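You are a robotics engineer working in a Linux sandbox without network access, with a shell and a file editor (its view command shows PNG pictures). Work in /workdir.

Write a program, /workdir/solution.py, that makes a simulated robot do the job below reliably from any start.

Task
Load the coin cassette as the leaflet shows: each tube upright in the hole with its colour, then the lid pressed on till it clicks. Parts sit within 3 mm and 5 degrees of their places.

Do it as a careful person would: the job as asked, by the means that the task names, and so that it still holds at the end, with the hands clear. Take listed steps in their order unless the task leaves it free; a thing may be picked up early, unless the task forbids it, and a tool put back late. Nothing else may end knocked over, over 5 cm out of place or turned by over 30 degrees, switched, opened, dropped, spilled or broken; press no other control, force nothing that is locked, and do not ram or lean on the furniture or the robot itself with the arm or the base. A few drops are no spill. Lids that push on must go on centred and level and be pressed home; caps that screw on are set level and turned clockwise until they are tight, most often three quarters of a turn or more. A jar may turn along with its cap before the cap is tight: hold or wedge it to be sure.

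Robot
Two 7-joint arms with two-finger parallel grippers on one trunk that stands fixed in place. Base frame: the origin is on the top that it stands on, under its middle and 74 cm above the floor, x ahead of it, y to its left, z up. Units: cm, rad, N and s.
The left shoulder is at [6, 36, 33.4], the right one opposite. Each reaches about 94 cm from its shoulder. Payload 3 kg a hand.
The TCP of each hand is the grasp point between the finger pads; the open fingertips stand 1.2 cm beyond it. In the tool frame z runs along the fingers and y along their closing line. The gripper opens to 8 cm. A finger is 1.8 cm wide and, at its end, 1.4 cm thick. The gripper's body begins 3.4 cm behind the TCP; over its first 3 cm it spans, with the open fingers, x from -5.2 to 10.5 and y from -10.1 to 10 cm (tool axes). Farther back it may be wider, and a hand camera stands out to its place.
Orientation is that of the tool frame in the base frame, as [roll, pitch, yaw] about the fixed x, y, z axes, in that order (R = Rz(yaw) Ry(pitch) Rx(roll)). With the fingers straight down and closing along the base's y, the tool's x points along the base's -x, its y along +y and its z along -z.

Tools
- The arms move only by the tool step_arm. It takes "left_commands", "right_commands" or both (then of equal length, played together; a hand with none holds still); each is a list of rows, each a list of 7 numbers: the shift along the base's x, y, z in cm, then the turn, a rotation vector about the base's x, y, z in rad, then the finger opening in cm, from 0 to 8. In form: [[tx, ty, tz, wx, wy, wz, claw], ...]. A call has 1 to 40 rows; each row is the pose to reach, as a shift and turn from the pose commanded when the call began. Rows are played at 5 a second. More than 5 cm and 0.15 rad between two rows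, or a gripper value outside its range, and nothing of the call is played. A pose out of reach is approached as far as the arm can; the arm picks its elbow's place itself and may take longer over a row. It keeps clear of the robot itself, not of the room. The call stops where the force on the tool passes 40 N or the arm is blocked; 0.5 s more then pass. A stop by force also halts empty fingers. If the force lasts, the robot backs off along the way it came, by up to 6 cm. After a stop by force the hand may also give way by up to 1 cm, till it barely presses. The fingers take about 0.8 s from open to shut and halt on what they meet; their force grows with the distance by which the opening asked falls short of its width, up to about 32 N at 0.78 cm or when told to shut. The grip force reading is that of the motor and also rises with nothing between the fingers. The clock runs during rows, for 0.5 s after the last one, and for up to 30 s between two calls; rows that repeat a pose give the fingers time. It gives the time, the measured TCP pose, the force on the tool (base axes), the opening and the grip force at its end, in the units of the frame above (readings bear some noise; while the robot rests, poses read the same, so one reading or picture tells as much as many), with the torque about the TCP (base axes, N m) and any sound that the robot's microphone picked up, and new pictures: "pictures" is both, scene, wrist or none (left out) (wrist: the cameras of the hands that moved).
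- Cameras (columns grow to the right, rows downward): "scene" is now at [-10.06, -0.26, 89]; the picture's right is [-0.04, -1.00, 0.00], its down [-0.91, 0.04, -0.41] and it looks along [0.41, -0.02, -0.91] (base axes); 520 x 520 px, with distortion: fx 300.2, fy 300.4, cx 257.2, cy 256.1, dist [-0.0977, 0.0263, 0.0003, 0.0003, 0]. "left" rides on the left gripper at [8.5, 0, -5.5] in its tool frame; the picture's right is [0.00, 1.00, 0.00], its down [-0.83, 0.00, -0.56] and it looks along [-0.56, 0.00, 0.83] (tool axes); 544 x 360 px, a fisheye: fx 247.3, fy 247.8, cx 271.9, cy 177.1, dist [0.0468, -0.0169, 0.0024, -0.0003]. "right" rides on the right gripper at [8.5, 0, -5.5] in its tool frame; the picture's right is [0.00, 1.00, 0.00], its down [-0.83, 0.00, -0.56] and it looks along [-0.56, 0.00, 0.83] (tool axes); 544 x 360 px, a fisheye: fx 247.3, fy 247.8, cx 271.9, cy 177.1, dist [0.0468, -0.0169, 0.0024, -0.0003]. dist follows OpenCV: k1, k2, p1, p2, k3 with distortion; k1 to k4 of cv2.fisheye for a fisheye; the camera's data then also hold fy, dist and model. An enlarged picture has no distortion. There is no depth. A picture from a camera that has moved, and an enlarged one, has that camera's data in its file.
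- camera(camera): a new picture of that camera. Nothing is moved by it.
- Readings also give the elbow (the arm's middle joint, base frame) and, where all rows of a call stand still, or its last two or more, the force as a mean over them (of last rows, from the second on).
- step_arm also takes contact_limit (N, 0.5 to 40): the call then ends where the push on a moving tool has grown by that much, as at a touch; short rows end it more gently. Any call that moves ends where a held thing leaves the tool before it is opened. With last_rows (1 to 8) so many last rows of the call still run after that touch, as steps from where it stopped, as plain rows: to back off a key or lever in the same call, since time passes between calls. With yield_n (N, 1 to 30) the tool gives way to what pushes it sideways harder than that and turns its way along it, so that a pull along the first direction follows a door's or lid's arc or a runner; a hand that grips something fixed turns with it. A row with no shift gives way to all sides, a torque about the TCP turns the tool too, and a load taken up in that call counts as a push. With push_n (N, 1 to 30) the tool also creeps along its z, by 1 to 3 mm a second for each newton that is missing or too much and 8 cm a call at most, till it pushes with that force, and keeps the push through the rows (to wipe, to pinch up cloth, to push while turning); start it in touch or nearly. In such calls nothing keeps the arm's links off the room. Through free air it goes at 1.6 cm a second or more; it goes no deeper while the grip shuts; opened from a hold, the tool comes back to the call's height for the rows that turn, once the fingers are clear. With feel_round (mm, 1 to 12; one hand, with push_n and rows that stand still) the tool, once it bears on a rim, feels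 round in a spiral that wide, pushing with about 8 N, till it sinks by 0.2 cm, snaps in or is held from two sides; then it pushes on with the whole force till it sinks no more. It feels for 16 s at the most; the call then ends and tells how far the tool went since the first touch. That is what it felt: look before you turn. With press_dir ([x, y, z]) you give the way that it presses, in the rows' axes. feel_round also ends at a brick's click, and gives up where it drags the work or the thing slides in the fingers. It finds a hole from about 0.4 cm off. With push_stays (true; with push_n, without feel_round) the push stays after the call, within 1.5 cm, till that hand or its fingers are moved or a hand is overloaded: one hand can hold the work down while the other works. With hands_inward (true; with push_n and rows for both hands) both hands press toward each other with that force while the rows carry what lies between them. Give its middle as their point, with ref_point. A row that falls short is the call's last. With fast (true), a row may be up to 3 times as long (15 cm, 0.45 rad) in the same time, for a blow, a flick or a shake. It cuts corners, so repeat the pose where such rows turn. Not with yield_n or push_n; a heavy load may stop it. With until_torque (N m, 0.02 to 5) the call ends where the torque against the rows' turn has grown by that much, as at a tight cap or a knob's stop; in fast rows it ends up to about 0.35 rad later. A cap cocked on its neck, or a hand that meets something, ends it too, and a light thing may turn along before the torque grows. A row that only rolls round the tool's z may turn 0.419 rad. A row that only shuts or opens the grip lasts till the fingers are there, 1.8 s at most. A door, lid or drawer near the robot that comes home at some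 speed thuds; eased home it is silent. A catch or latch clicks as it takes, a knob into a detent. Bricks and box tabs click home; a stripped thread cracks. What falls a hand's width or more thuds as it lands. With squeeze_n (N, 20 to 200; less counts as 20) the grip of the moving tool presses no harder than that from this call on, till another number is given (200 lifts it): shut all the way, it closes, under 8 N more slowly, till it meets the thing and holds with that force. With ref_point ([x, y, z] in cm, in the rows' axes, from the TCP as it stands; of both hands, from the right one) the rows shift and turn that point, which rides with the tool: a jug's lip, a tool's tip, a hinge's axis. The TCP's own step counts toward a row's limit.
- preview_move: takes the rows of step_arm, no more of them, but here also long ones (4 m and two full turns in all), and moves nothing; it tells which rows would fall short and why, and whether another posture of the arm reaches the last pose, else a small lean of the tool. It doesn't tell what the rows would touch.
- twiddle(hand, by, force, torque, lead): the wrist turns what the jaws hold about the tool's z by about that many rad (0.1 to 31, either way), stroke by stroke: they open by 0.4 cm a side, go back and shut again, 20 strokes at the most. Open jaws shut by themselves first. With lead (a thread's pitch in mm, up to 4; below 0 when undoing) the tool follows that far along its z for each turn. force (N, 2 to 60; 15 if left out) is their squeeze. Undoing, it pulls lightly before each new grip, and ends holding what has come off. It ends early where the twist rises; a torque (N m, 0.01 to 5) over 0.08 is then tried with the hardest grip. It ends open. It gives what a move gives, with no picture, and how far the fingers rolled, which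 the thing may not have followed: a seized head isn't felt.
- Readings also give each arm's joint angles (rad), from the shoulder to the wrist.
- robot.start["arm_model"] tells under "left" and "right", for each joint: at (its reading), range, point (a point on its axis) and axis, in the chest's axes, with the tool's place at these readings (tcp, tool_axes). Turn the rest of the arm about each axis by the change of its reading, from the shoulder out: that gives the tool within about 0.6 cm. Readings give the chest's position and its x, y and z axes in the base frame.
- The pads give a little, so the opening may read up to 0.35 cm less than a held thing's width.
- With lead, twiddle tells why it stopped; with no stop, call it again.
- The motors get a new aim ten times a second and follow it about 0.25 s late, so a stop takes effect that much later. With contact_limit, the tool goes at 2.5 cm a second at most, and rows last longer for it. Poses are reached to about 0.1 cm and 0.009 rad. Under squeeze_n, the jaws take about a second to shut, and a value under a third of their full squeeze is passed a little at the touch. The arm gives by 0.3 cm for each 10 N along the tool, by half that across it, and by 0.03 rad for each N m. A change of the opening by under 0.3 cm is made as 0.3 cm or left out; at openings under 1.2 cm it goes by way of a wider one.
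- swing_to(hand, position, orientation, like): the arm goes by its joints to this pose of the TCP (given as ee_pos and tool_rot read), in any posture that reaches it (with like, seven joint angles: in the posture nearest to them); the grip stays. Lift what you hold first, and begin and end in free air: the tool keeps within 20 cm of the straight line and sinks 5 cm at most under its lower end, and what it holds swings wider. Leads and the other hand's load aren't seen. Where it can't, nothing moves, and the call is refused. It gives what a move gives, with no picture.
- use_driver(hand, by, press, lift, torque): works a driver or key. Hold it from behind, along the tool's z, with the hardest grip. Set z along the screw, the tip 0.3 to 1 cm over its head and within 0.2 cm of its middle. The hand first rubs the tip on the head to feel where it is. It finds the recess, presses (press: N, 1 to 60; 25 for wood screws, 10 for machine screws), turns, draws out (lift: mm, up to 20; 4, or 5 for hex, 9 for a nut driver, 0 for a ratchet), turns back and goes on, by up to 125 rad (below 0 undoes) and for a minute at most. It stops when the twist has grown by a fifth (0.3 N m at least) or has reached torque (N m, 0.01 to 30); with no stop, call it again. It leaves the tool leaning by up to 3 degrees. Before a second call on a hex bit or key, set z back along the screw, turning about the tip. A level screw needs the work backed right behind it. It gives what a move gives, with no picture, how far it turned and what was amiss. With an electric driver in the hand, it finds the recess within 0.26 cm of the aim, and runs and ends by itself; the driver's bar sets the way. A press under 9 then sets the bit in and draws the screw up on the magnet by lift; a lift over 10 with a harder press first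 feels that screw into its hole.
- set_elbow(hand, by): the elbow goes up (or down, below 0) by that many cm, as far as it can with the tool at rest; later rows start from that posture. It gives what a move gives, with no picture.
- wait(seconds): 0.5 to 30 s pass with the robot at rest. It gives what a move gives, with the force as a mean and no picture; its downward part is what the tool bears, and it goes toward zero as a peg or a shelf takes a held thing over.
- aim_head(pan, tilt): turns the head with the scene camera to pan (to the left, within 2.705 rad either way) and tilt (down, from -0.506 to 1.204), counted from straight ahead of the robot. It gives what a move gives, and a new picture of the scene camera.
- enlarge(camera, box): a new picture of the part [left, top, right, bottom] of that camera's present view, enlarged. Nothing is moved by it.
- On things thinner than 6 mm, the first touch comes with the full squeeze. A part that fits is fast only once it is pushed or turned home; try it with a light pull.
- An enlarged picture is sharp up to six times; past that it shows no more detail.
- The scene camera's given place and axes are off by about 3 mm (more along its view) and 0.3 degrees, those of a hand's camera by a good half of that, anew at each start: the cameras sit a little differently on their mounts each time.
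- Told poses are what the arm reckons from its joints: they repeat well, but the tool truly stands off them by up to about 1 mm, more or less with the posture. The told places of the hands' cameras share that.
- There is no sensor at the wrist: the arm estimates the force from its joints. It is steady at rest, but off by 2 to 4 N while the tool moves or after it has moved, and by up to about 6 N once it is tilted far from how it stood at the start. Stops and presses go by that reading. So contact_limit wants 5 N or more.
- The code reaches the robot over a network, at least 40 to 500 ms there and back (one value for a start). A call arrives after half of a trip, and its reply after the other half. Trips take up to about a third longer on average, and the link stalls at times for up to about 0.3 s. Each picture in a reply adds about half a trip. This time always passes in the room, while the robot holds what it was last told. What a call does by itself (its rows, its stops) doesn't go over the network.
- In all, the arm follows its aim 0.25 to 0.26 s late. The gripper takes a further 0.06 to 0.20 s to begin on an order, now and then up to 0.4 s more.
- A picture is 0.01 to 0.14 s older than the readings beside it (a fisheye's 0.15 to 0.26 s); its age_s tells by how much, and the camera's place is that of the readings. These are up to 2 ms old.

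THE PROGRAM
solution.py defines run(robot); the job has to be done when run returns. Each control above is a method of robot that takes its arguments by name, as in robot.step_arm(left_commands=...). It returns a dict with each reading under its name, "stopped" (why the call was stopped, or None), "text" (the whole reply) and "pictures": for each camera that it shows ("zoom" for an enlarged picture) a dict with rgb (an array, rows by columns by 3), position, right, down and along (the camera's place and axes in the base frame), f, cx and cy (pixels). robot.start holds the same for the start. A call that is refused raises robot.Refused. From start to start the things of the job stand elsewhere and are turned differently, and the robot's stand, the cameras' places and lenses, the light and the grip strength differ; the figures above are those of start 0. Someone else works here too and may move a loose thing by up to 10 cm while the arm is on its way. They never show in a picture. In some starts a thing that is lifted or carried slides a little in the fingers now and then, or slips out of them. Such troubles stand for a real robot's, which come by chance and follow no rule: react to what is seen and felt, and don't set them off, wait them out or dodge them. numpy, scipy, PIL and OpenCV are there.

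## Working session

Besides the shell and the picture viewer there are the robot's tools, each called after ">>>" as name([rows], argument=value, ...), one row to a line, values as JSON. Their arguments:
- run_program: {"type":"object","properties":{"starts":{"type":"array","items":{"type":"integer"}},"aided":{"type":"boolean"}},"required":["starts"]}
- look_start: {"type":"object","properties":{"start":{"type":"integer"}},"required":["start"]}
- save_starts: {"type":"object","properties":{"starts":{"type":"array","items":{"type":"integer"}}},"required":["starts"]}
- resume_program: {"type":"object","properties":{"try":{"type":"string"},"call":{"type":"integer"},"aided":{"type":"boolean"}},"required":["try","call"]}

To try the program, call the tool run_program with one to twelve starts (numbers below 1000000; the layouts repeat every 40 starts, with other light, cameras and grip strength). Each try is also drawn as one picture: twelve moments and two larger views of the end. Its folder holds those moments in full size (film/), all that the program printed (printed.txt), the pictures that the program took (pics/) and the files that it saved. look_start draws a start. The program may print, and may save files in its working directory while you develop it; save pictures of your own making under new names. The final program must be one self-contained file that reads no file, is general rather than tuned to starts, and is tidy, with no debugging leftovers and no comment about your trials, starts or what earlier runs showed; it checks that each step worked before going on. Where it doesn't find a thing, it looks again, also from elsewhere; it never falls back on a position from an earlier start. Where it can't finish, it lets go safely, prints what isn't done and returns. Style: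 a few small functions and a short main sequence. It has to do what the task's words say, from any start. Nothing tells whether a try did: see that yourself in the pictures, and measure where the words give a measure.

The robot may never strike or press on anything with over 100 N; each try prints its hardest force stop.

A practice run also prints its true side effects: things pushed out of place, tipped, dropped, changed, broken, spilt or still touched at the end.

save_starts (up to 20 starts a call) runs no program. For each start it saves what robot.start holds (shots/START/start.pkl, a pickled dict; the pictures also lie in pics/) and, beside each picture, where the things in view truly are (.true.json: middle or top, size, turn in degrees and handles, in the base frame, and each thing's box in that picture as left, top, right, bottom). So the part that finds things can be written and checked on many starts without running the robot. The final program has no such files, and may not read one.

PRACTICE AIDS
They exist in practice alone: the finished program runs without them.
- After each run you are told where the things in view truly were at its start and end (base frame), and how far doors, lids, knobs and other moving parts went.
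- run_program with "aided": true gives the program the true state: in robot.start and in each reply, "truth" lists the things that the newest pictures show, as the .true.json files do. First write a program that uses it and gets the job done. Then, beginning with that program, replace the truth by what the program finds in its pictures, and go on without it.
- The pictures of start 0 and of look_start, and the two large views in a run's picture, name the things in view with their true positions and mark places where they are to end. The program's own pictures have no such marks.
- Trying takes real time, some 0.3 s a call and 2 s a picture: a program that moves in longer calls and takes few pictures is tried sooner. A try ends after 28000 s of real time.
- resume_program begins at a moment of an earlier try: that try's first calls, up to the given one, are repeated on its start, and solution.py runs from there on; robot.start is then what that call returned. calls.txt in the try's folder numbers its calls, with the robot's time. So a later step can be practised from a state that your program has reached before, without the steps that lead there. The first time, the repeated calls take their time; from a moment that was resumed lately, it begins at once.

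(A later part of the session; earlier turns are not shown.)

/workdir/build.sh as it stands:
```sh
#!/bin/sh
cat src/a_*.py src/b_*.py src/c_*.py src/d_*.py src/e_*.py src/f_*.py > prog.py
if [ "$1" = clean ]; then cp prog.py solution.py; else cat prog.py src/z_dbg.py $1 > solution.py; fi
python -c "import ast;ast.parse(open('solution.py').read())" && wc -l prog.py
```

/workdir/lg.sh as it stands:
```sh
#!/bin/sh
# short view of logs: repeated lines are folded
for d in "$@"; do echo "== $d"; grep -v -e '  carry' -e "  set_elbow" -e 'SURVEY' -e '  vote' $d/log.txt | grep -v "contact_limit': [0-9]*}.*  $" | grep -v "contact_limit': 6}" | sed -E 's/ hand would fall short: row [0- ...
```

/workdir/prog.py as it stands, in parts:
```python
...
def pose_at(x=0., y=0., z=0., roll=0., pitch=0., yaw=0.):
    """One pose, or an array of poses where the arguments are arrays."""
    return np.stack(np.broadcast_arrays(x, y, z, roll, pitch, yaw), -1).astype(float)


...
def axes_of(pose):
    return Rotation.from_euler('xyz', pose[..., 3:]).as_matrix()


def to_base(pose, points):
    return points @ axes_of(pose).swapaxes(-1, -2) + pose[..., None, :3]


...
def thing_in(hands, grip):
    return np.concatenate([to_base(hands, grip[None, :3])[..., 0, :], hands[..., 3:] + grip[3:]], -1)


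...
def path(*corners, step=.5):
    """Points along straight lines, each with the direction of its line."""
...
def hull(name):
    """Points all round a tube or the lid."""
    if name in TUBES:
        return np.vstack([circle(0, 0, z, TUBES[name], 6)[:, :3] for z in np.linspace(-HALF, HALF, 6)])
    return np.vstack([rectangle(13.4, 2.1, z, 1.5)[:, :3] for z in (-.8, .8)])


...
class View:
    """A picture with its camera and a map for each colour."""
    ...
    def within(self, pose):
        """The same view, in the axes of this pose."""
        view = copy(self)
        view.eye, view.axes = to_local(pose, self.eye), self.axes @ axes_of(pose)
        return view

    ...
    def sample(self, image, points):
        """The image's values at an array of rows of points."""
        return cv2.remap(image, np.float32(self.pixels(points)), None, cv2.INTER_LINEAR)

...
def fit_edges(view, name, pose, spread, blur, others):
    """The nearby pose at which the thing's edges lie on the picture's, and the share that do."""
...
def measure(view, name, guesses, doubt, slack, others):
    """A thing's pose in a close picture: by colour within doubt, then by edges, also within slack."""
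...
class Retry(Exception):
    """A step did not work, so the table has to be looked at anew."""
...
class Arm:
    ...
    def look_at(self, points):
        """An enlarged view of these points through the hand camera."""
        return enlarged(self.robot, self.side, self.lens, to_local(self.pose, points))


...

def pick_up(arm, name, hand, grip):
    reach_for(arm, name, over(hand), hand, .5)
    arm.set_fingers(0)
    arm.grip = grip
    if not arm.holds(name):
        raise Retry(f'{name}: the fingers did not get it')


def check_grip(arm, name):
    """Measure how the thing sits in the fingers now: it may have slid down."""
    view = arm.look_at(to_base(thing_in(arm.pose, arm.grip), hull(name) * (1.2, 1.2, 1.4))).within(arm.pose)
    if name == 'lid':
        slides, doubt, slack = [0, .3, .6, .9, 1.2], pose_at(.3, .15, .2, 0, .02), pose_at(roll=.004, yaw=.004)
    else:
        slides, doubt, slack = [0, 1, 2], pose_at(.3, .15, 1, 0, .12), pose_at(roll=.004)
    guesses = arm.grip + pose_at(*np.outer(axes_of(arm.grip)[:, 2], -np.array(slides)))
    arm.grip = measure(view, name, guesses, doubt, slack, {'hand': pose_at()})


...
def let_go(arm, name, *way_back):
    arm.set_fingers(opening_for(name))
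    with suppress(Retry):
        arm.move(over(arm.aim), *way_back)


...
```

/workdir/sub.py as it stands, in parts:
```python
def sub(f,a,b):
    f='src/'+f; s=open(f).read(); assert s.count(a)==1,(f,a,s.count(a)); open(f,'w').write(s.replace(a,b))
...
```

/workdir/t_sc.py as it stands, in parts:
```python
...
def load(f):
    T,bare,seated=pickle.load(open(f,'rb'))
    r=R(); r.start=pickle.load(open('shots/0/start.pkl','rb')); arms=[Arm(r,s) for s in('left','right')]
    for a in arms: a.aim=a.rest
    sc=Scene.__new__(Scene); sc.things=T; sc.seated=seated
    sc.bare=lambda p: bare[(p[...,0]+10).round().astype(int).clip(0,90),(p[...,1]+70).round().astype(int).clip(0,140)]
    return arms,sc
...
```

```bash
cd /workdir && export OMP_NUM_THREADS=1 && cat > e.py <<'E'
from sub import *
sub('f_steps.py','''def pick_up(arm, name, hand, grip):''','''def view_of_grip(arm, name):
    """A view of what the hand holds, in the hand's axes."""
    return arm.look_at(to_base(thing_in(arm.pose, arm.grip), hull(name) * (1.2, 1.2, 1.4))).within(arm.pose)


def lid_is_shifted(view, grip):
    """Whether the lid's slots show that it lies further along between the fingers than the grip says."""
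    grips = grip + pose_at(*np.outer(axes_of(grip)[:, 0], .95 * np.r_[0, -10:3]))
    fits = [fit_edges(view, 'lid', grip, pose_at(.2, .1, .12), 3, {'hand': pose_at()})[1] for grip in grips]
    return max(fits) > fits[0] + .1


def pick_up(arm, name, hand, grip):''')
sub('f_steps.py','''        raise Retry(f'{name}: the fingers did not get it')
''','''        raise Retry(f'{name}: the fingers did not get it')
    if name == 'lid' and lid_is_shifted(view_of_grip(arm, name), grip):
        let_go(arm, name)
        raise Retry('lid: it was moved')
''')
sub('f_steps.py','''    view = arm.look_at(to_base(thing_in(arm.pose, arm.grip), hull(name) * (1.2, 1.2, 1.4))).within(arm.pose)
    if name''','''    if name''')
sub('f_steps.py','''measure(view, name, guesses, doubt, slack, {'hand': pose_at()})''','''measure(view_of_grip(arm, name), name, guesses, doubt, slack, {'hand': pose_at()})''')
E
python e.py; ./build.sh; cat > /tmp/g.py <<'E'
import sys,time,glob; sys.path.insert(0,'/workdir')
from prog import *
import pickle
np.set_printoptions(precision=2,suppress=True,linewidth=220)
def gain(view,grip):
    grips = grip + pose_at(*np.outer(axes_of(grip)[:, 0], .95 * np.r_[0, -10:3]))
    fits = [fit_edges(view, 'lid', grip, pose_at(.2, .1, .12), 3, {'hand': pose_at()})[1] for grip in grips]
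    return max(np.delete(fits,[0,11]))-fits[0]
if sys.argv[1]=='0':
  R=[]
  for f in sorted(glob.glob('/workdir/runs/0[2-5]*/fit_*_lid.pkl')):
    try: pic,eye,axes,name,guess,doubt,slack,others,b=pickle.load(open(f,'rb'))
    except Exception: continue
    if guess[2]>0: continue
    v=View(pic); v.eye,v.axes=eye,axes
    R.append(gain(v,pose_at(z=-.7)))
    if R[-1]>.04: print(f[14:],R[-1],b)
  print(np.percentile(R,[0,50,90,98]))
else:
  for p,x,g,h,pic in pickle.load(open('/workdir/runs/059_start248/grips.pkl','rb')):
    v=View(pic).within(h)
    print(p,x,np.array([gain(v,g+pose_at(*axes_of(g)[:,0]*s)) for s in (0,-.3,.3,x,-10,-9,-8,-7,-6,-5,-4,-3,3,4,5,6,7,8,9,10)]))
E
timeout 550 python /tmp/g.py 0 > /tmp/a.txt & timeout 550 python /tmp/g.py 1 > /tmp/b.txt; wait; cat /tmp/a.txt /tmp/b.txt
```

```text
1266 prog.py
022_start14/fit_589_lid.pkl 0.08725935 [-0.07  0.07 -1.54 -0.   -0.01 -0.  ]
022_start14/fit_599_lid.pkl 0.09279901 [-0.08  0.05 -1.75 -0.   -0.01 -0.  ]
054_start290/fit_388_lid.pkl 0.24552816 [ 0.2  -0.1  -1.73  0.   -0.02  0.  ]
[-0.09 -0.03  0.    0.04]
0 0 [-0.06 -0.04  0.01 -0.06  0.24  0.05 -0.01 -0.01  0.29  0.13  0.   -0.01  0.    0.02  0.03  0.32  0.02  0.03  0.35  0.28]
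0 -4 [-0.02  0.03 -0.04 -0.02  0.26  0.19  0.02 -0.02  0.27  0.17 -0.02  0.05  0.08  0.04  0.31  0.27  0.07  0.02  0.28  0.22]
0 4 [ 0.02  0.01  0.02  0.09  0.12  0.03  0.03  0.07  0.25  0.04 -0.04  0.23  0.07  0.09  0.3   0.28  0.07  0.07  0.32  0.25]
0 -8 [-0.01 -0.   -0.07 -0.03  0.09  0.09 -0.03  0.    0.15  0.19 -0.04  0.02  0.31  0.03  0.25  0.24  0.18  0.03  0.28  0.27]
0 8 [-0.02 -0.02  0.02  0.11  0.07 -0.    0.01  0.09  0.15 -0.01  0.01  0.05  0.22  0.14  0.27  0.34  0.22  0.11  0.29  0.31]
0 -2 [ 0.    0.    0.03  0.29  0.22  0.17 -0.04  0.08  0.28  0.24 -0.08  0.09  0.01 -0.01  0.25  0.3   0.01 -0.01  0.29  0.3 ]
0 2 [-0.09 -0.09 -0.05  0.26  0.24  0.08  0.01  0.15  0.19  0.02  0.03  0.13  0.08 -0.02  0.26  0.27  0.01 -0.01  0.27  0.22]
0 6 [-0.05 -0.07  0.06  0.33  0.22 -0.    0.    0.21  0.25  0.02  0.03  0.19  0.17  0.1   0.31  0.33  0.1   0.13  0.31  0.23]
0 -6 [-0.02  0.   -0.01  0.24  0.24  0.33 -0.07  0.05  0.24 -0.01 -0.    0.03  0.32  0.02  0.28  0.28  0.01 -0.01  0.29  0.29]
0 10 [-0.06 -0.08 -0.07  0.2  -0.03  0.07  0.04  0.02  0.06  0.13 -0.02  0.1   0.17  0.15  0.19  0.26  0.2   0.16  0.2   0.2 ]
0 -10 [-0.12 -0.   -0.01  0.24  0.24  0.21  0.01  0.02  0.26  0.23 -0.    0.    0.27  0.04  0.28  0.29  0.14  0.12  0.31  0.3 ]
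-15 0 [-0.07 -0.03 -0.06 -0.07  0.06  0.08 -0.01  0.03  0.12  0.08 -0.02  0.02  0.07  0.01  0.19  0.21  0.07  0.06  0.27  0.21]
-15 -4 [-0.06 -0.07 -0.05 -0.07  0.08  0.08  0.    0.05  0.16  0.12 -0.07  0.14  0.08  0.03  0.13  0.19  0.12 -0.02  0.18  0.25]
-15 4 [-0.02 -0.02 -0.02  0.04  0.01  0.01 -0.    0.02  0.03  0.05  0.02  0.05  0.08  0.04  0.07  0.15  0.07 -0.01  0.05  0.18]
-15 -8 [-0.09 -0.03 -0.    0.01  0.06  0.04  0.01  0.05  0.15  0.15 -0.08  0.12  0.26 -0.02  0.12  0.21  0.22  0.09  0.18  0.29]
-15 8 [ 0.07  0.06  0.07  0.07  0.02 -0.01  0.01  0.02  0.02  0.06  0.02  0.1   0.1   0.12  0.09  0.1   0.05  0.07  0.    0.09]
15 0 [-0.09  0.    0.03 -0.09  0.27  0.28  0.02 -0.02  0.31  0.26 -0.    0.    0.35  0.03  0.39  0.33  0.05  0.05  0.34  0.28]
15 -4 [ 0.    0.    0.01 -0.    0.27  0.26 -0.    0.    0.3   0.3  -0.    0.    0.42  0.07  0.32  0.29  0.01  0.    0.23  0.3 ]
15 4 [-0.01 -0.04  0.05  0.14  0.22  0.32 -0.08  0.09  0.28  0.32 -0.05  0.04  0.35  0.14  0.39  0.39  0.12  0.13  0.38  0.33]
15 8 [-0.06 -0.11  0.11  0.28  0.    0.43  0.43 -0.08  0.25  0.35 -0.09  0.07  0.5   0.3   0.5   0.46  0.3   0.28  0.46  0.38]
30 4 [-0.15  0.02 -0.15  0.16  0.48  0.05  0.03 -0.03  0.19  0.28  0.02 -0.02  0.36  0.16  0.35  0.4   0.37  0.13  0.35  0.39]
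30 8 [-0.25 -0.   -0.24  0.21  0.    0.    0.    0.46  0.58  0.09 -0.04  0.04  0.42  0.21  0.4   0.4   0.23  0.21  0.38  0.43]
45 8 [ 0.    0.01 -0.23  0.18  0.    0.    0.    0.    0.46  0.46 -0.03  0.12  0.42  0.19  0.41  0.41  0.29  0.18  0.43  0.39]
```

>>> resume_program(try="054_start290", call=356)

```text
start 290: the program ran to its end; ended at 1597 s after 278 calls; force stops 0; side effects: none; picture: runs/060_start290/film.png
truly, at the start (base frame, cm): cassette frame middle [24.9, -6.5, 6.4], turned -92.0 degrees; two euro tube middle [36.4, -11.8, 5.3], turned -3.0 degrees; one euro tube middle [27.3, 16.9, 5.3], turned -165.0 degrees; fifty cent tube middle [5.2, -14.6, 5.3], turned 72.0 degrees; twenty cent tube middle [36.3, 18.2, 6.0], turned -55.0 degrees; ten cent tube middle [30.9, -28.7, 6.0], turned -108.0 degrees; five cent tube middle [35.7, 23.0, 6.0], turned -66.0 degrees; cassette lid middle [14.8, -4.1, 0.8], turned -94.0 degrees; leaflet middle [51.9, -11.8, 13.3], turned -92.0 degrees; tube stand middle [35.7, 23.0, 1.4], turned -83.0 degrees
truly, at the end (base frame, cm): cassette frame middle [24.9, -6.5, 6.4], turned -92.0 degrees; two euro tube middle [25.7, 3.0, 6.5], turned 84.0 degrees; one euro tube middle [25.5, -0.9, 6.5], turned 49.0 degrees; fifty cent tube middle [25.4, -4.6, 6.5], turned 43.0 degrees; twenty cent tube middle [25.2, -8.5, 6.5], turned -69.0 degrees; ten cent tube middle [25.1, -12.3, 6.5], turned -17.0 degrees; five cent tube middle [24.9, -16.1, 6.5], turned -81.0 degrees; cassette lid middle [25.3, -6.6, 12.7], turned 88.0 degrees
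lid: it was moved
stopped in row 21 (left hand): the held thing left the tool; the commanded pose is now the measured one
stopped in row 5 (right hand): the held thing left the tool; the commanded pose is now the measured one
done
```

```bash
cd /workdir && W=170 ./lg.sh runs/060_start290 | grep -v swing_to
```

```text
== runs/060_start290
[9] PLAN lid left grip [ 0. 0. -0.7 0. 0. 0. ] top 19 SEAT 
[19] RETRY lid: it was moved
[45] PLAN lid left grip [ 0. 0. -0.7 0. 0. 0. ] top 19 SEAT 
[57] step left {} [15.62, -5.87, 18.95] F [0.9, -0.3, 0.9] w 3.09 the held thing left the tool
[57] RETRY the held thing left the tool
[93] PLAN lid left grip [ -5.46 -10.09 -0.08 0. 0.5 1.26] top 14 DRAG [11.19 3.4 4.66]
[102] step left {'push_n': 8, 'press_dir': [0, 0, -1]} [13.64, -17.07, 3.12] F [0.5, 3.3, 8.8] w 0.0 
[103] step left {'push_n': 8, 'press_dir': [0, 0, -1]} [9.16, -8.29, 3.1] F [2.0, -1.0, 7.3] w 0.0 
[126] PLAN lid right grip [-0.49 0. -0.86 0. 0.52 0. ] top 15 STAND [48. 33. 2.09]
[137] step right {} [10.79, 2.68, 9.93] F [3.0, 1.3, 0.6] w 1.78 the held thing left the tool
[137] RETRY the held thing left the tool
[166] PLAN lid right grip [-0.49 0. -0.86 0. 0.52 0. ] top 18 STAND [48. 33. 2.09]
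[171] preview right would meet the robot's body; short by 0.4 cm and 0.0 rad
   +27 more
[210] PLAN lid right grip [-3.63 0. -1.9 0. -0.26 0. ] top 12 STAND [51. 36. 4.71]
[241] PLAN lid left grip [ 0. 0. -0.7 0. 0. 0. ] top 19 SEAT 
[258] fit lid [0.0, 0.0, -0.7, 0.0, 0.0, 0.0] -> [-0.029, 0.104, -1.047, -0.0, -0.002, 0.001] q [0.55, 0.54, 0.63, 0.63, 0.4, 0.41] col 0.32
[263] step left {'contact_limit': 22} [25.32, -6.73, 13.37] F [0.9, 1.1, 1.7] w 4.15 the force on the tool changed by as much as was asked; the snap
[275] END
```

```bash
cd /workdir && cp -r src src_v9 && ./build.sh clean && grep -n '_log\|open(\|pickle\|truth' solution.py; awk 'length>125' solution.py | wc -l
```

```text
1266 prog.py
0
```

>>> run_program(starts=[35,36,37,38,39])

```text
start 35: the program ran to its end; ended at 672 s after 339 calls; force stops 0; side effects: none; picture: runs/061_start35/film.png
truly, at the start (base frame, cm): cassette frame middle [36.8, -8.7, 6.4], turned -89.0 degrees; two euro tube middle [13.0, -22.1, 5.3], turned -159.0 degrees; one euro tube middle [31.5, 14.7, 5.3], turned -154.0 degrees; fifty cent tube middle [48.4, -7.6, 5.3], turned -23.0 degrees; twenty cent tube middle [41.4, 13.4, 6.0], turned -85.0 degrees; ten cent tube middle [40.2, -31.6, 6.0], turned -67.0 degrees; five cent tube middle [43.3, 17.9, 6.0], turned -96.0 degrees; cassette lid middle [21.3, -5.5, 0.8], turned 65.0 degrees; leaflet middle [62.0, -20.4, 13.3], turned -90.0 degrees; tube stand middle [43.3, 17.9, 1.4], turned -113.0 degrees
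truly, at the end (base frame, cm): cassette frame middle [36.8, -8.7, 6.4], turned -89.0 degrees; two euro tube middle [37.1, 0.8, 6.5], turned -63.0 degrees; one euro tube middle [37.1, -3.0, 6.5], turned -41.0 degrees; fifty cent tube middle [37.1, -6.8, 6.5], turned 45.0 degrees; twenty cent tube middle [37.2, -10.6, 6.5], turned -62.0 degrees; ten cent tube middle [37.2, -14.4, 6.5], turned -123.0 degrees; five cent tube middle [37.2, -18.2, 6.5], turned 137.0 degrees; cassette lid middle [37.2, -8.7, 12.7], turned 90.0 degrees
done

start 36: the program ran to its end; ended at 687 s after 299 calls; force stops 0; side effects: none; picture: runs/061_start36/film.png
truly, at the start (base frame, cm): cassette frame middle [34.9, -10.6, 6.4], turned -87.0 degrees; two euro tube middle [25.2, -48.9, 5.3], turned 62.0 degrees; one euro tube middle [25.0, 11.9, 5.3], turned 59.0 degrees; fifty cent tube middle [50.8, -35.2, 5.3], turned -25.0 degrees; twenty cent tube middle [37.4, 12.9, 6.0], turned -55.0 degrees; ten cent tube middle [33.3, -30.5, 6.0], turned -104.0 degrees; five cent tube middle [36.8, 17.7, 6.0], turned -66.0 degrees; cassette lid middle [20.6, -5.2, 0.8], turned 98.0 degrees; leaflet middle [60.6, 1.7, 13.3], turned -88.0 degrees; tube stand middle [36.8, 17.7, 1.4], turned -83.0 degrees
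truly, at the end (base frame, cm): cassette frame middle [34.9, -10.6, 6.4], turned -87.0 degrees; two euro tube middle [34.8, -1.1, 6.5], turned 90.0 degrees; one euro tube middle [35.0, -4.9, 6.5], turned -27.0 degrees; fifty cent tube middle [35.2, -8.7, 6.5], turned 98.0 degrees; twenty cent tube middle [35.4, -12.5, 6.5], turned -58.0 degrees; ten cent tube middle [35.6, -16.3, 6.5], turned -49.0 degrees; five cent tube middle [35.9, -20.0, 6.5], turned -52.0 degrees; cassette lid middle [35.3, -10.6, 12.7], turned -87.0 degrees
done

start 37: the program ran to its end; ended at 1252 s after 539 calls; force stops 0; side effects: none; picture: runs/061_start37/film.png
truly, at the start (base frame, cm): cassette frame middle [42.6, -10.7, 6.4], turned -97.0 degrees; two euro tube middle [33.1, -27.4, 5.3], turned -88.0 degrees; one euro tube middle [38.9, 12.4, 5.3], turned -138.0 degrees; fifty cent tube middle [47.3, -31.3, 1.4], turned 112.0 degrees; twenty cent tube middle [24.4, 10.2, 6.0], turned -35.0 degrees; ten cent tube middle [38.3, -34.9, 6.0], turned -78.0 degrees; five cent tube middle [22.2, 14.5, 6.0], turned -46.0 degrees; cassette lid middle [22.5, -19.0, 0.8], turned 115.0 degrees; leaflet middle [63.9, -8.4, 13.3], turned -86.0 degrees; tube stand middle [22.2, 14.5, 1.4], turned -63.0 degrees; tube stand middle [40.0, -39.4, 1.4], turned -69.0 degrees
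truly, at the end (base frame, cm): cassette frame middle [42.6, -10.7, 6.4], turned -97.0 degrees; two euro tube middle [44.2, -1.3, 6.5], turned 4.0 degrees; one euro tube middle [43.8, -5.1, 6.5], turned -118.0 degrees; fifty cent tube middle [43.3, -8.8, 6.5], turned -157.0 degrees; twenty cent tube middle [42.7, -12.6, 6.5], turned -74.0 degrees; ten cent tube middle [42.3, -16.4, 6.5], turned 15.0 degrees; five cent tube middle [41.8, -20.2, 6.5], turned -135.0 degrees; cassette lid middle [43.0, -10.7, 12.7], turned 83.0 degrees
stopped in row 25 (right hand): the held thing left the tool; the commanded pose is now the measured one
blue: the fingers did not get it
done

start 38: the program ran to its end; ended at 746 s after 348 calls; force stops 0; side effects: none; picture: runs/061_start38/film.png
truly, at the start (base frame, cm): cassette frame middle [40.0, 8.8, 6.4], turned -107.0 degrees; two euro tube middle [45.3, -13.2, 5.3], turned -71.0 degrees; one euro tube middle [35.4, 38.2, 5.3], turned 177.0 degrees; fifty cent tube middle [46.2, -32.4, 5.3], turned 9.0 degrees; twenty cent tube middle [24.3, 31.2, 6.0], turned -59.0 degrees; ten cent tube middle [34.9, -15.5, 6.0], turned -85.0 degrees; five cent tube middle [24.0, 36.0, 6.0], turned -70.0 degrees; cassette lid middle [20.0, -10.4, 0.8], turned 64.0 degrees; leaflet middle [61.6, 11.2, 13.3], turned -93.0 degrees; tube stand middle [24.0, 36.0, 1.4], turned -87.0 degrees; tube stand middle [36.0, -20.1, 1.4], turned -76.0 degrees
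truly, at the end (base frame, cm): cassette frame middle [40.0, 8.8, 6.4], turned -107.0 degrees; two euro tube middle [43.2, 17.7, 6.5], turned -164.0 degrees; one euro tube middle [42.1, 14.1, 6.5], turned 123.0 degrees; fifty cent tube middle [40.9, 10.4, 6.5], turned 21.0 degrees; twenty cent tube middle [39.8, 6.9, 6.5], turned 43.0 degrees; ten cent tube middle [38.7, 3.2, 6.5], turned 141.0 degrees; five cent tube middle [37.5, -0.4, 6.5], turned 6.0 degrees; cassette lid middle [40.3, 8.7, 12.7], turned 73.0 degrees
done

start 39: the program ran to its end; ended at 753 s after 353 calls; force stops 0; side effects: none; picture: runs/061_start39/film.png
truly, at the start (base frame, cm): cassette frame middle [31.3, 15.2, 6.4], turned -13.0 degrees; two euro tube middle [32.3, -4.2, 5.3], turned 86.0 degrees; one euro tube middle [37.0, 27.3, 5.3], turned -45.0 degrees; fifty cent tube middle [37.4, -4.8, 5.3], turned -100.0 degrees; twenty cent tube middle [27.4, 28.8, 6.0], turned -72.0 degrees; ten cent tube middle [40.8, -13.5, 6.0], turned -88.0 degrees; five cent tube middle [28.2, 33.5, 6.0], turned -83.0 degrees; cassette lid middle [18.5, -13.5, 0.8], turned -96.0 degrees; tube stand middle [28.2, 33.5, 1.4], turned -100.0 degrees; leaflet middle [61.5, -1.3, 13.3], turned -85.0 degrees
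truly, at the end (base frame, cm): cassette frame middle [31.3, 15.2, 6.4], turned -13.0 degrees; two euro tube middle [22.2, 17.8, 6.5], turned 85.0 degrees; one euro tube middle [25.9, 16.9, 6.5], turned 129.0 degrees; fifty cent tube middle [29.6, 16.0, 6.5], turned 101.0 degrees; twenty cent tube middle [33.2, 15.2, 6.5], turned 160.0 degrees; ten cent tube middle [37.0, 14.3, 6.5], turned 166.0 degrees; five cent tube middle [40.7, 13.5, 6.5], turned -98.0 degrees; cassette lid middle [31.4, 15.6, 12.7], turned -13.0 degrees
stopped in row 5 (right hand): the held thing left the tool; the commanded pose is now the measured one
done
```

```bash
cd /workdir; ls runs/061_start37; ls runs/061_start37/pics/*.png | tail -9; grep -il 'snap\|click' runs/061_start37/* 2>/dev/null; cat > endpics.py <<'E'
import sys,glob
from PIL import Image,ImageDraw
ds=sys.argv[1:]; W=Image.new('RGB',(380*len(ds),760))
for i,d in enumerate(ds):
    fs=sorted(glob.glob(d+'/pics/*_zoom.png'),key=lambda f:int(f.split('/')[-1].split('_')[0]))
    for j,f in enumerate((fs[-6],fs[-3])):
        im=Image.open(f).resize((380,380),Image.LANCZOS); ImageDraw.Draw(im).text((5,5),d,fill='yellow'); W.paste(im,(i*380,j*380))
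W.save('/tmp/c.png')
E
python endpics.py runs/061*
```

```text
calls.txt
film
film.png
pics
printed.txt
solution.py
runs/061_start37/pics/552_zoom.png
runs/061_start37/pics/562_zoom.png
runs/061_start37/pics/567_zoom.png
runs/061_start37/pics/572_zoom.png
runs/061_start37/pics/573_zoom.png
runs/061_start37/pics/587_zoom.png
runs/061_start37/pics/588_zoom.png
runs/061_start37/pics/589_zoom.png
runs/061_start37/pics/590_zoom.png
runs/061_start37/solution.py
```

View /tmp/c.png

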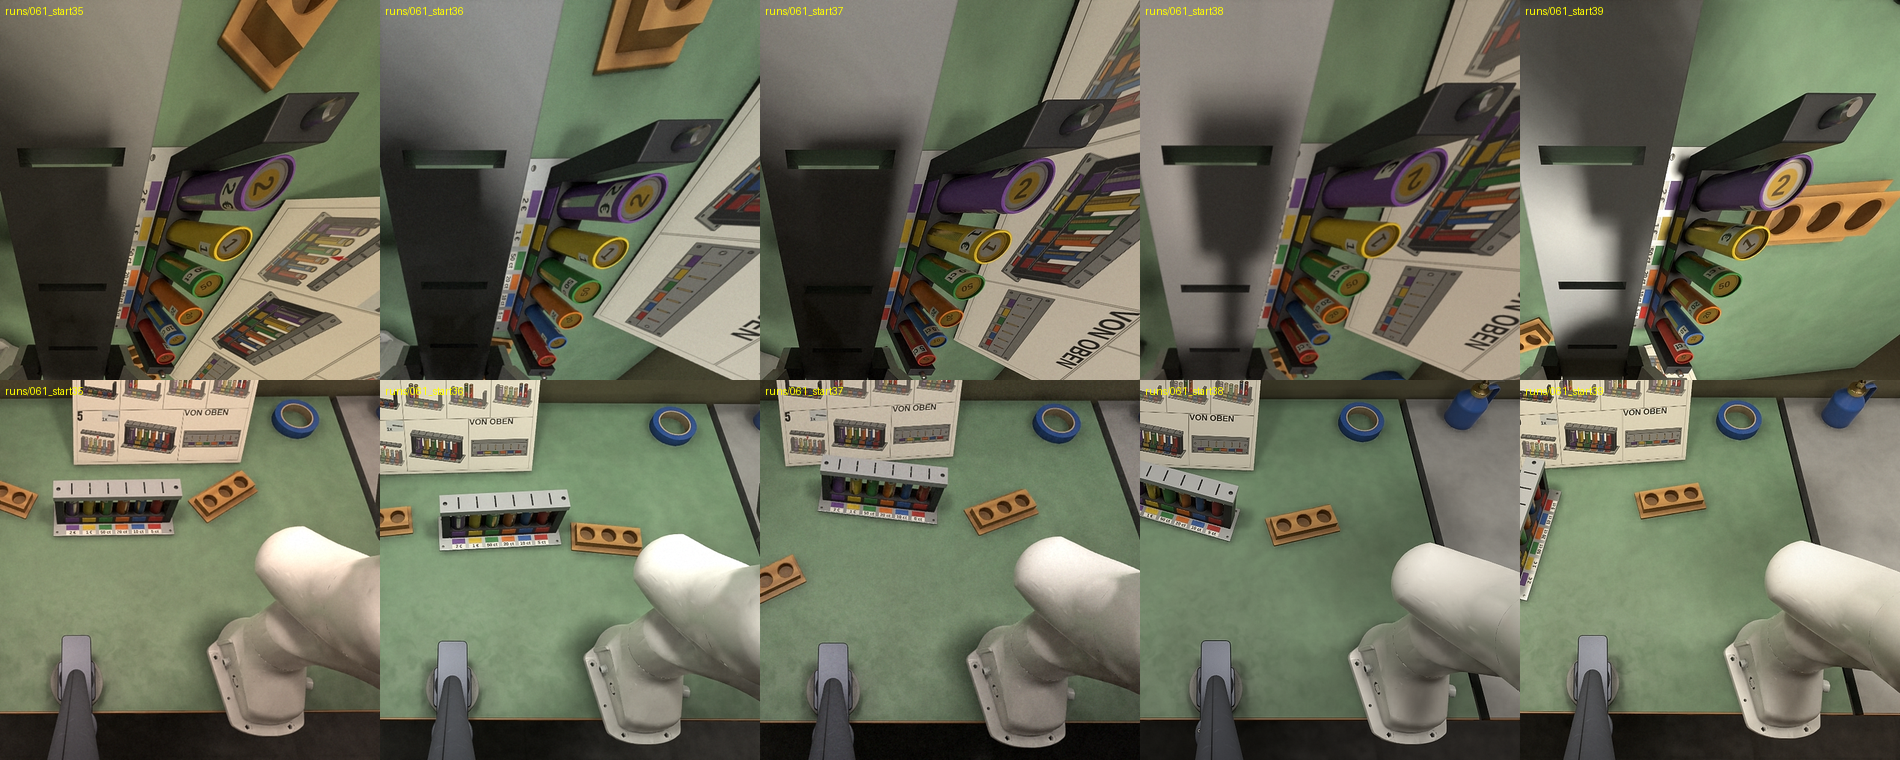

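```bash
python -c "
import random; s=random.SystemRandom().sample(range(1000,1000000),15); print(s,[x%40 for x in s])"
```

```text
[265247, 535476, 352000, 387130, 700358, 270761, 935902, 228731, 215965, 909349, 861115, 942176, 605967, 623259, 368792] [7, 36, 0, 10, 38, 1, 22, 11, 5, 29, 35, 16, 7, 19, 32]
```

>>> run_program(starts=[265247,535476,352000,387130,700358])

```text
start 265247: the program ran to its end; ended at 890 s after 503 calls; force stops 0; side effects: none; picture: runs/062_start265247/film.png
truly, at the start (base frame, cm): cassette frame middle [23.9, -17.6, 6.4], turned 174.0 degrees; two euro tube middle [19.4, -32.9, 5.3], turned 74.0 degrees; one euro tube middle [41.1, -5.3, 5.3], turned -164.0 degrees; fifty cent tube middle [41.9, -38.3, 5.3], turned -111.0 degrees; twenty cent tube middle [35.8, 12.1, 6.0], turned -58.0 degrees; ten cent tube middle [31.9, -35.3, 6.0], turned -104.0 degrees; five cent tube middle [35.5, 16.8, 6.0], turned -69.0 degrees; cassette lid middle [24.0, 11.6, 0.8], turned 101.0 degrees; leaflet middle [56.3, -14.8, 13.3], turned -91.0 degrees; masking tape middle [65.8, -58.0, 1.3], turned -90.0 degrees; tube stand middle [35.5, 16.8, 1.4], turned -86.0 degrees; tube stand middle [31.5, -40.1, 1.4], turned -95.0 degrees
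truly, at the end (base frame, cm): cassette frame middle [23.9, -17.6, 6.4], turned 174.0 degrees; two euro tube middle [33.3, -19.0, 6.5], turned 112.0 degrees; one euro tube middle [29.5, -18.6, 6.5], turned -28.0 degrees; fifty cent tube middle [25.8, -18.2, 6.5], turned -101.0 degrees; twenty cent tube middle [22.0, -17.8, 6.5], turned 26.0 degrees; ten cent tube middle [18.2, -17.4, 6.5], turned 96.0 degrees; five cent tube middle [14.5, -16.9, 6.5], turned -41.0 degrees; cassette lid middle [23.9, -18.0, 12.7], turned -6.0 degrees
stopped in row 7 (left hand): the held thing left the tool; the commanded pose is now the measured one
done

start 535476: the program ran to its end; ended at 677 s after 288 calls; force stops 0; side effects: none; picture: runs/062_start535476/film.png
truly, at the start (base frame, cm): cassette frame middle [34.9, -10.6, 6.4], turned -87.0 degrees; two euro tube middle [25.2, -48.9, 5.3], turned 62.0 degrees; one euro tube middle [25.0, 11.9, 5.3], turned 59.0 degrees; fifty cent tube middle [50.8, -35.2, 5.3], turned -25.0 degrees; twenty cent tube middle [37.4, 12.9, 6.0], turned -55.0 degrees; ten cent tube middle [33.3, -30.5, 6.0], turned -104.0 degrees; five cent tube middle [36.8, 17.7, 6.0], turned -66.0 degrees; cassette lid middle [20.6, -5.2, 0.8], turned 98.0 degrees; leaflet middle [60.6, 1.7, 13.3], turned -88.0 degrees; tube stand middle [36.8, 17.7, 1.4], turned -83.0 degrees; tube stand middle [32.9, -35.3, 1.4], turned -95.0 degrees
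truly, at the end (base frame, cm): cassette frame middle [34.9, -10.6, 6.4], turned -87.0 degrees; two euro tube middle [34.7, -1.1, 6.5], turned 60.0 degrees; one euro tube middle [34.9, -4.9, 6.5], turned -104.0 degrees; fifty cent tube middle [35.2, -8.7, 6.5], turned 79.0 degrees; twenty cent tube middle [35.4, -12.5, 6.5], turned -56.0 degrees; ten cent tube middle [35.6, -16.2, 6.5], turned 57.0 degrees; five cent tube middle [35.9, -20.0, 6.5], turned -132.0 degrees; cassette lid middle [35.3, -10.6, 12.7], turned 94.0 degrees
done

start 352000: the program ran to its end; ended at 719 s after 317 calls; force stops 0; side effects: none; picture: runs/062_start352000/film.png
truly, at the start (base frame, cm): cassette frame middle [40.1, -1.0, 6.4], turned -79.0 degrees; two euro tube middle [46.9, -29.9, 5.3], turned 19.0 degrees; one euro tube middle [22.0, 12.2, 5.3], turned 63.0 degrees; fifty cent tube middle [12.0, -25.4, 5.3], turned 38.0 degrees; twenty cent tube middle [42.7, 23.2, 6.0], turned -66.0 degrees; ten cent tube middle [24.5, -24.4, 6.0], turned -101.0 degrees; five cent tube middle [43.0, 28.0, 6.0], turned -77.0 degrees; cassette lid middle [18.9, -6.2, 0.8], turned -123.0 degrees; masking tape middle [65.8, -48.0, 1.3], turned -90.0 degrees; tube stand middle [43.0, 28.0, 1.4], turned -94.0 degrees; leaflet middle [58.9, -3.5, 13.3], turned -91.0 degrees
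truly, at the end (base frame, cm): cassette frame middle [40.1, -1.0, 6.4], turned -79.0 degrees; two euro tube middle [38.7, 8.4, 6.5], turned 49.0 degrees; one euro tube middle [39.4, 4.7, 6.5], turned 116.0 degrees; fifty cent tube middle [40.2, 1.0, 6.5], turned -77.0 degrees; twenty cent tube middle [40.9, -2.7, 6.5], turned -52.0 degrees; ten cent tube middle [41.6, -6.5, 6.5], turned 0.0 degrees; five cent tube middle [42.4, -10.2, 6.5], turned 130.0 degrees; cassette lid middle [40.5, -0.9, 12.7], turned -79.0 degrees
done

start 387130: the program ran to its end; ended at 764 s after 364 calls; force stops 0; side effects: none; picture: runs/062_start387130/film.png
truly, at the start (base frame, cm): cassette frame middle [24.9, -6.5, 6.4], turned -92.0 degrees; two euro tube middle [36.4, -11.8, 5.3], turned -3.0 degrees; one euro tube middle [27.3, 16.9, 5.3], turned -165.0 degrees; fifty cent tube middle [5.2, -14.6, 5.3], turned 72.0 degrees; twenty cent tube middle [36.3, 18.2, 6.0], turned -55.0 degrees; ten cent tube middle [30.9, -28.7, 6.0], turned -108.0 degrees; five cent tube middle [35.7, 23.0, 6.0], turned -66.0 degrees; cassette lid middle [14.8, -4.1, 0.8], turned -94.0 degrees; leaflet middle [51.9, -11.8, 13.3], turned -92.0 degrees; tube stand middle [35.7, 23.0, 1.4], turned -83.0 degrees
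truly, at the end (base frame, cm): cassette frame middle [24.9, -6.5, 6.4], turned -92.0 degrees; two euro tube middle [25.7, 2.9, 6.5], turned 85.0 degrees; one euro tube middle [25.5, -0.8, 6.5], turned 55.0 degrees; fifty cent tube middle [25.4, -4.6, 6.5], turned 101.0 degrees; twenty cent tube middle [25.2, -8.5, 6.5], turned -65.0 degrees; ten cent tube middle [25.1, -12.3, 6.5], turned -89.0 degrees; five cent tube middle [24.9, -16.1, 6.5], turned 59.0 degrees; cassette lid middle [25.3, -6.6, 12.7], turned 88.0 degrees
done

start 700358: the program ran to its end; ended at 823 s after 392 calls; force stops 0; side effects: none; picture: runs/062_start700358/film.png
truly, at the start (base frame, cm): cassette frame middle [40.0, 8.8, 6.4], turned -107.0 degrees; two euro tube middle [45.3, -13.2, 5.3], turned -71.0 degrees; one euro tube middle [35.5, 38.2, 5.3], turned 177.0 degrees; fifty cent tube middle [46.2, -32.5, 5.3], turned 9.0 degrees; twenty cent tube middle [24.3, 31.2, 6.0], turned -59.0 degrees; ten cent tube middle [34.9, -15.5, 6.0], turned -85.0 degrees; five cent tube middle [24.1, 36.0, 6.0], turned -70.0 degrees; cassette lid middle [20.0, -10.4, 0.8], turned 64.0 degrees; leaflet middle [61.6, 11.1, 13.3], turned -93.0 degrees; tube stand middle [24.1, 36.0, 1.4], turned -87.0 degrees; tube stand middle [36.0, -20.1, 1.4], turned -76.0 degrees
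truly, at the end (base frame, cm): cassette frame middle [40.0, 8.8, 6.4], turned -107.0 degrees; two euro tube middle [43.1, 17.7, 6.5], turned -164.0 degrees; one euro tube middle [42.0, 14.1, 6.5], turned 129.0 degrees; fifty cent tube middle [40.9, 10.5, 6.5], turned 88.0 degrees; twenty cent tube middle [39.8, 6.8, 6.5], turned 102.0 degrees; ten cent tube middle [38.6, 3.2, 6.5], turned 47.0 degrees; five cent tube middle [37.5, -0.4, 6.5], turned -96.0 degrees; cassette lid middle [40.3, 8.7, 12.7], turned 72.0 degrees
stopped in row 8 (left hand): the held thing left the tool; the commanded pose is now the measured one
done
```

```bash
cd /workdir; python endpics.py runs/062*
```

```text
(no output)
```

View /tmp/c.png

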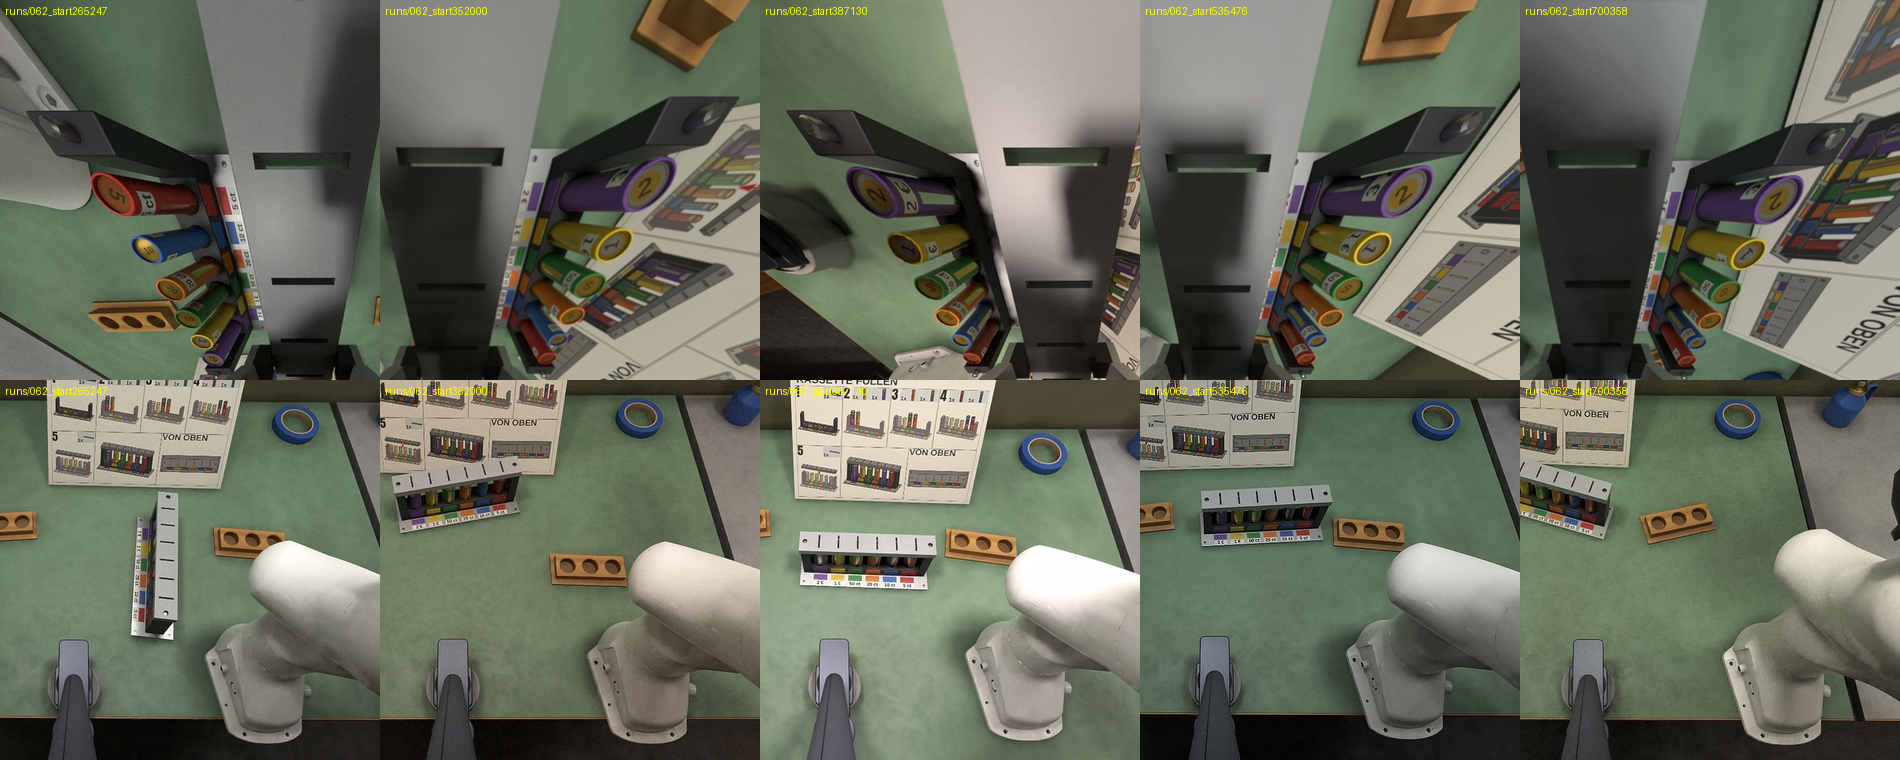

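>>> run_program(starts=[270761,935902,228731,215965,909349])

```text
start 270761: the program ran to its end; ended at 835 s after 391 calls; force stops 0; side effects: none; picture: runs/063_start270761/film.png
truly, at the start (base frame, cm): cassette frame middle [39.9, -8.9, 6.4], turned -102.0 degrees; two euro tube middle [47.8, -28.0, 5.3], turned -10.0 degrees; one euro tube middle [34.2, 9.3, 5.3], turned 70.0 degrees; fifty cent tube middle [41.7, -43.2, 5.3], turned -6.0 degrees; twenty cent tube middle [23.7, 0.0, 6.0], turned -45.0 degrees; ten cent tube middle [30.9, -33.4, 6.0], turned -101.0 degrees; five cent tube middle [22.3, 4.6, 6.0], turned -56.0 degrees; cassette lid middle [16.3, -20.8, 0.8], turned -169.0 degrees; leaflet middle [61.8, -12.3, 13.3], turned -88.0 degrees; tube stand middle [30.7, -38.2, 1.4], turned -92.0 degrees
truly, at the end (base frame, cm): cassette frame middle [39.9, -8.9, 6.4], turned -102.0 degrees; two euro tube middle [42.2, 0.2, 6.5], turned 57.0 degrees; one euro tube middle [41.4, -3.5, 6.5], turned 155.0 degrees; fifty cent tube middle [40.7, -7.2, 6.5], turned -174.0 degrees; twenty cent tube middle [39.9, -10.8, 6.5], turned -68.0 degrees; ten cent tube middle [39.1, -14.6, 6.5], turned 27.0 degrees; five cent tube middle [38.3, -18.3, 6.5], turned -32.0 degrees; cassette lid middle [40.3, -9.0, 12.7], turned 78.0 degrees
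lid: something is in the way of the fingers
stopped in row 5 (left hand): the held thing left the tool; the commanded pose is now the measured one
done

start 935902: the program ran to its end; ended at 1072 s after 463 calls; force stops 0; side effects: none; picture: runs/063_start935902/film.png
truly, at the start (base frame, cm): cassette frame middle [36.7, 10.0, 6.4], turned -77.0 degrees; two euro tube middle [43.0, -20.1, 5.3], turned 64.0 degrees; one euro tube middle [28.4, 47.2, 5.3], turned -160.0 degrees; fifty cent tube middle [18.4, -2.0, 5.3], turned 98.0 degrees; twenty cent tube middle [40.8, 34.5, 6.0], turned -42.0 degrees; ten cent tube middle [31.9, -11.7, 6.0], turned -116.0 degrees; five cent tube middle [39.1, 39.0, 6.0], turned -53.0 degrees; cassette lid middle [12.6, 17.2, 0.8], turned 60.0 degrees; leaflet middle [57.2, 9.5, 13.3], turned -91.0 degrees; tube stand middle [39.1, 39.0, 1.4], turned -70.0 degrees
truly, at the end (base frame, cm): cassette frame middle [36.7, 10.0, 6.4], turned -77.0 degrees; two euro tube middle [35.0, 19.3, 6.5], turned 178.0 degrees; one euro tube middle [35.8, 15.7, 6.5], turned -174.0 degrees; fifty cent tube middle [36.7, 12.0, 6.5], turned -150.0 degrees; twenty cent tube middle [37.5, 8.3, 6.5], turned -49.0 degrees; ten cent tube middle [38.4, 4.5, 6.5], turned -4.0 degrees; five cent tube middle [39.3, 0.9, 6.5], turned 167.0 degrees; cassette lid middle [37.1, 10.1, 12.7], turned -77.0 degrees
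stopped in row 5 (right hand): the held thing left the tool; the commanded pose is now the measured one
stopped in row 4 (right hand): the held thing left the tool; the commanded pose is now the measured one
done

start 228731: the program ran to its end; ended at 666 s after 314 calls; force stops 0; side effects: none; picture: runs/063_start228731/film.png
truly, at the start (base frame, cm): cassette frame middle [41.2, 0.2, 6.4], turned -100.0 degrees; two euro tube middle [28.9, -14.5, 5.3], turned 96.0 degrees; one euro tube middle [27.7, 17.9, 5.3], turned 168.0 degrees; fifty cent tube middle [48.1, -22.1, 5.3], turned -92.0 degrees; twenty cent tube middle [36.1, 25.5, 6.0], turned -65.0 degrees; ten cent tube middle [38.1, -26.0, 6.0], turned -85.0 degrees; five cent tube middle [36.4, 30.2, 6.0], turned -76.0 degrees; cassette lid middle [19.0, -17.3, 0.8], turned -95.0 degrees; leaflet middle [62.1, -1.3, 13.3], turned -93.0 degrees; tube stand middle [36.4, 30.2, 1.4], turned -93.0 degrees; tube stand middle [39.3, -30.7, 1.4], turned -76.0 degrees
truly, at the end (base frame, cm): cassette frame middle [41.2, 0.2, 6.4], turned -100.0 degrees; two euro tube middle [43.2, 9.5, 6.5], turned -20.0 degrees; one euro tube middle [42.5, 5.7, 6.5], turned -168.0 degrees; fifty cent tube middle [41.9, 2.0, 6.5], turned -11.0 degrees; twenty cent tube middle [41.2, -1.8, 6.5], turned -70.0 degrees; ten cent tube middle [40.6, -5.5, 6.5], turned -47.0 degrees; five cent tube middle [39.9, -9.2, 6.5], turned -178.0 degrees; cassette lid middle [41.6, 0.1, 12.7], turned -100.0 degrees
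stopped in row 6 (left hand): the held thing left the tool; the commanded pose is now the measured one
done

start 215965: the program ran to its end; ended at 789 s after 449 calls; force stops 0; side effects: none; picture: runs/063_start215965/film.png
truly, at the start (base frame, cm): cassette frame middle [25.2, -14.5, 6.4], turned 68.0 degrees; two euro tube middle [1.0, -16.0, 5.3], turned -53.0 degrees; one euro tube middle [28.2, 17.2, 5.3], turned 91.0 degrees; fifty cent tube middle [32.9, -33.3, 5.3], turned 180.0 degrees; twenty cent tube middle [10.8, 6.9, 6.0], turned -71.0 degrees; ten cent tube middle [22.4, -34.2, 6.0], turned -99.0 degrees; five cent tube middle [11.6, 11.7, 6.0], turned -82.0 degrees; cassette lid middle [10.3, -13.0, 0.8], turned -82.0 degrees; leaflet middle [47.5, -19.5, 13.3], turned -88.0 degrees
truly, at the end (base frame, cm): cassette frame middle [25.2, -14.5, 6.4], turned 68.0 degrees; two euro tube middle [21.2, -23.2, 6.5], turned -45.0 degrees; one euro tube middle [22.7, -19.7, 6.5], turned 168.0 degrees; fifty cent tube middle [24.1, -16.1, 6.5], turned 90.0 degrees; twenty cent tube middle [25.5, -12.6, 6.5], turned -74.0 degrees; ten cent tube middle [27.0, -9.1, 6.5], turned -133.0 degrees; five cent tube middle [28.4, -5.6, 6.5], turned -110.0 degrees; cassette lid middle [24.8, -14.4, 12.7], turned -112.0 degrees
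done

start 909349: the program ran to its end; ended at 767 s after 359 calls; force stops 0; side effects: none; picture: runs/063_start909349/film.png
truly, at the start (base frame, cm): cassette frame middle [33.8, -15.0, 6.4], turned -74.0 degrees; two euro tube middle [12.3, -22.2, 5.3], turned 179.0 degrees; one euro tube middle [22.3, 2.8, 5.3], turned 145.0 degrees; fifty cent tube middle [38.7, -39.9, 5.3], turned -15.0 degrees; twenty cent tube middle [37.4, 5.3, 6.0], turned -58.0 degrees; ten cent tube middle [18.4, -35.6, 6.0], turned -77.0 degrees; five cent tube middle [37.1, 10.0, 6.0], turned -69.0 degrees; cassette lid middle [19.7, -15.4, 0.8], turned -90.0 degrees; leaflet middle [56.3, -12.2, 13.3], turned -84.0 degrees; masking tape middle [60.8, -63.0, 1.3], turned -90.0 degrees; tube stand middle [37.1, 10.0, 1.4], turned -86.0 degrees; tube stand middle [20.2, -40.0, 1.4], turned -68.0 degrees
truly, at the end (base frame, cm): cassette frame middle [33.8, -15.0, 6.4], turned -74.0 degrees; two euro tube middle [31.6, -5.8, 6.5], turned -141.0 degrees; one euro tube middle [32.6, -9.4, 6.5], turned 70.0 degrees; fifty cent tube middle [33.7, -13.0, 6.5], turned -19.0 degrees; twenty cent tube middle [34.8, -16.7, 6.5], turned 152.0 degrees; ten cent tube middle [35.8, -20.3, 6.5], turned 177.0 degrees; five cent tube middle [36.8, -23.9, 6.5], turned 20.0 degrees; cassette lid middle [34.2, -14.9, 12.7], turned -74.0 degrees
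done
```

```bash
cd /workdir; python endpics.py runs/063*
```

```text
(no output)
```

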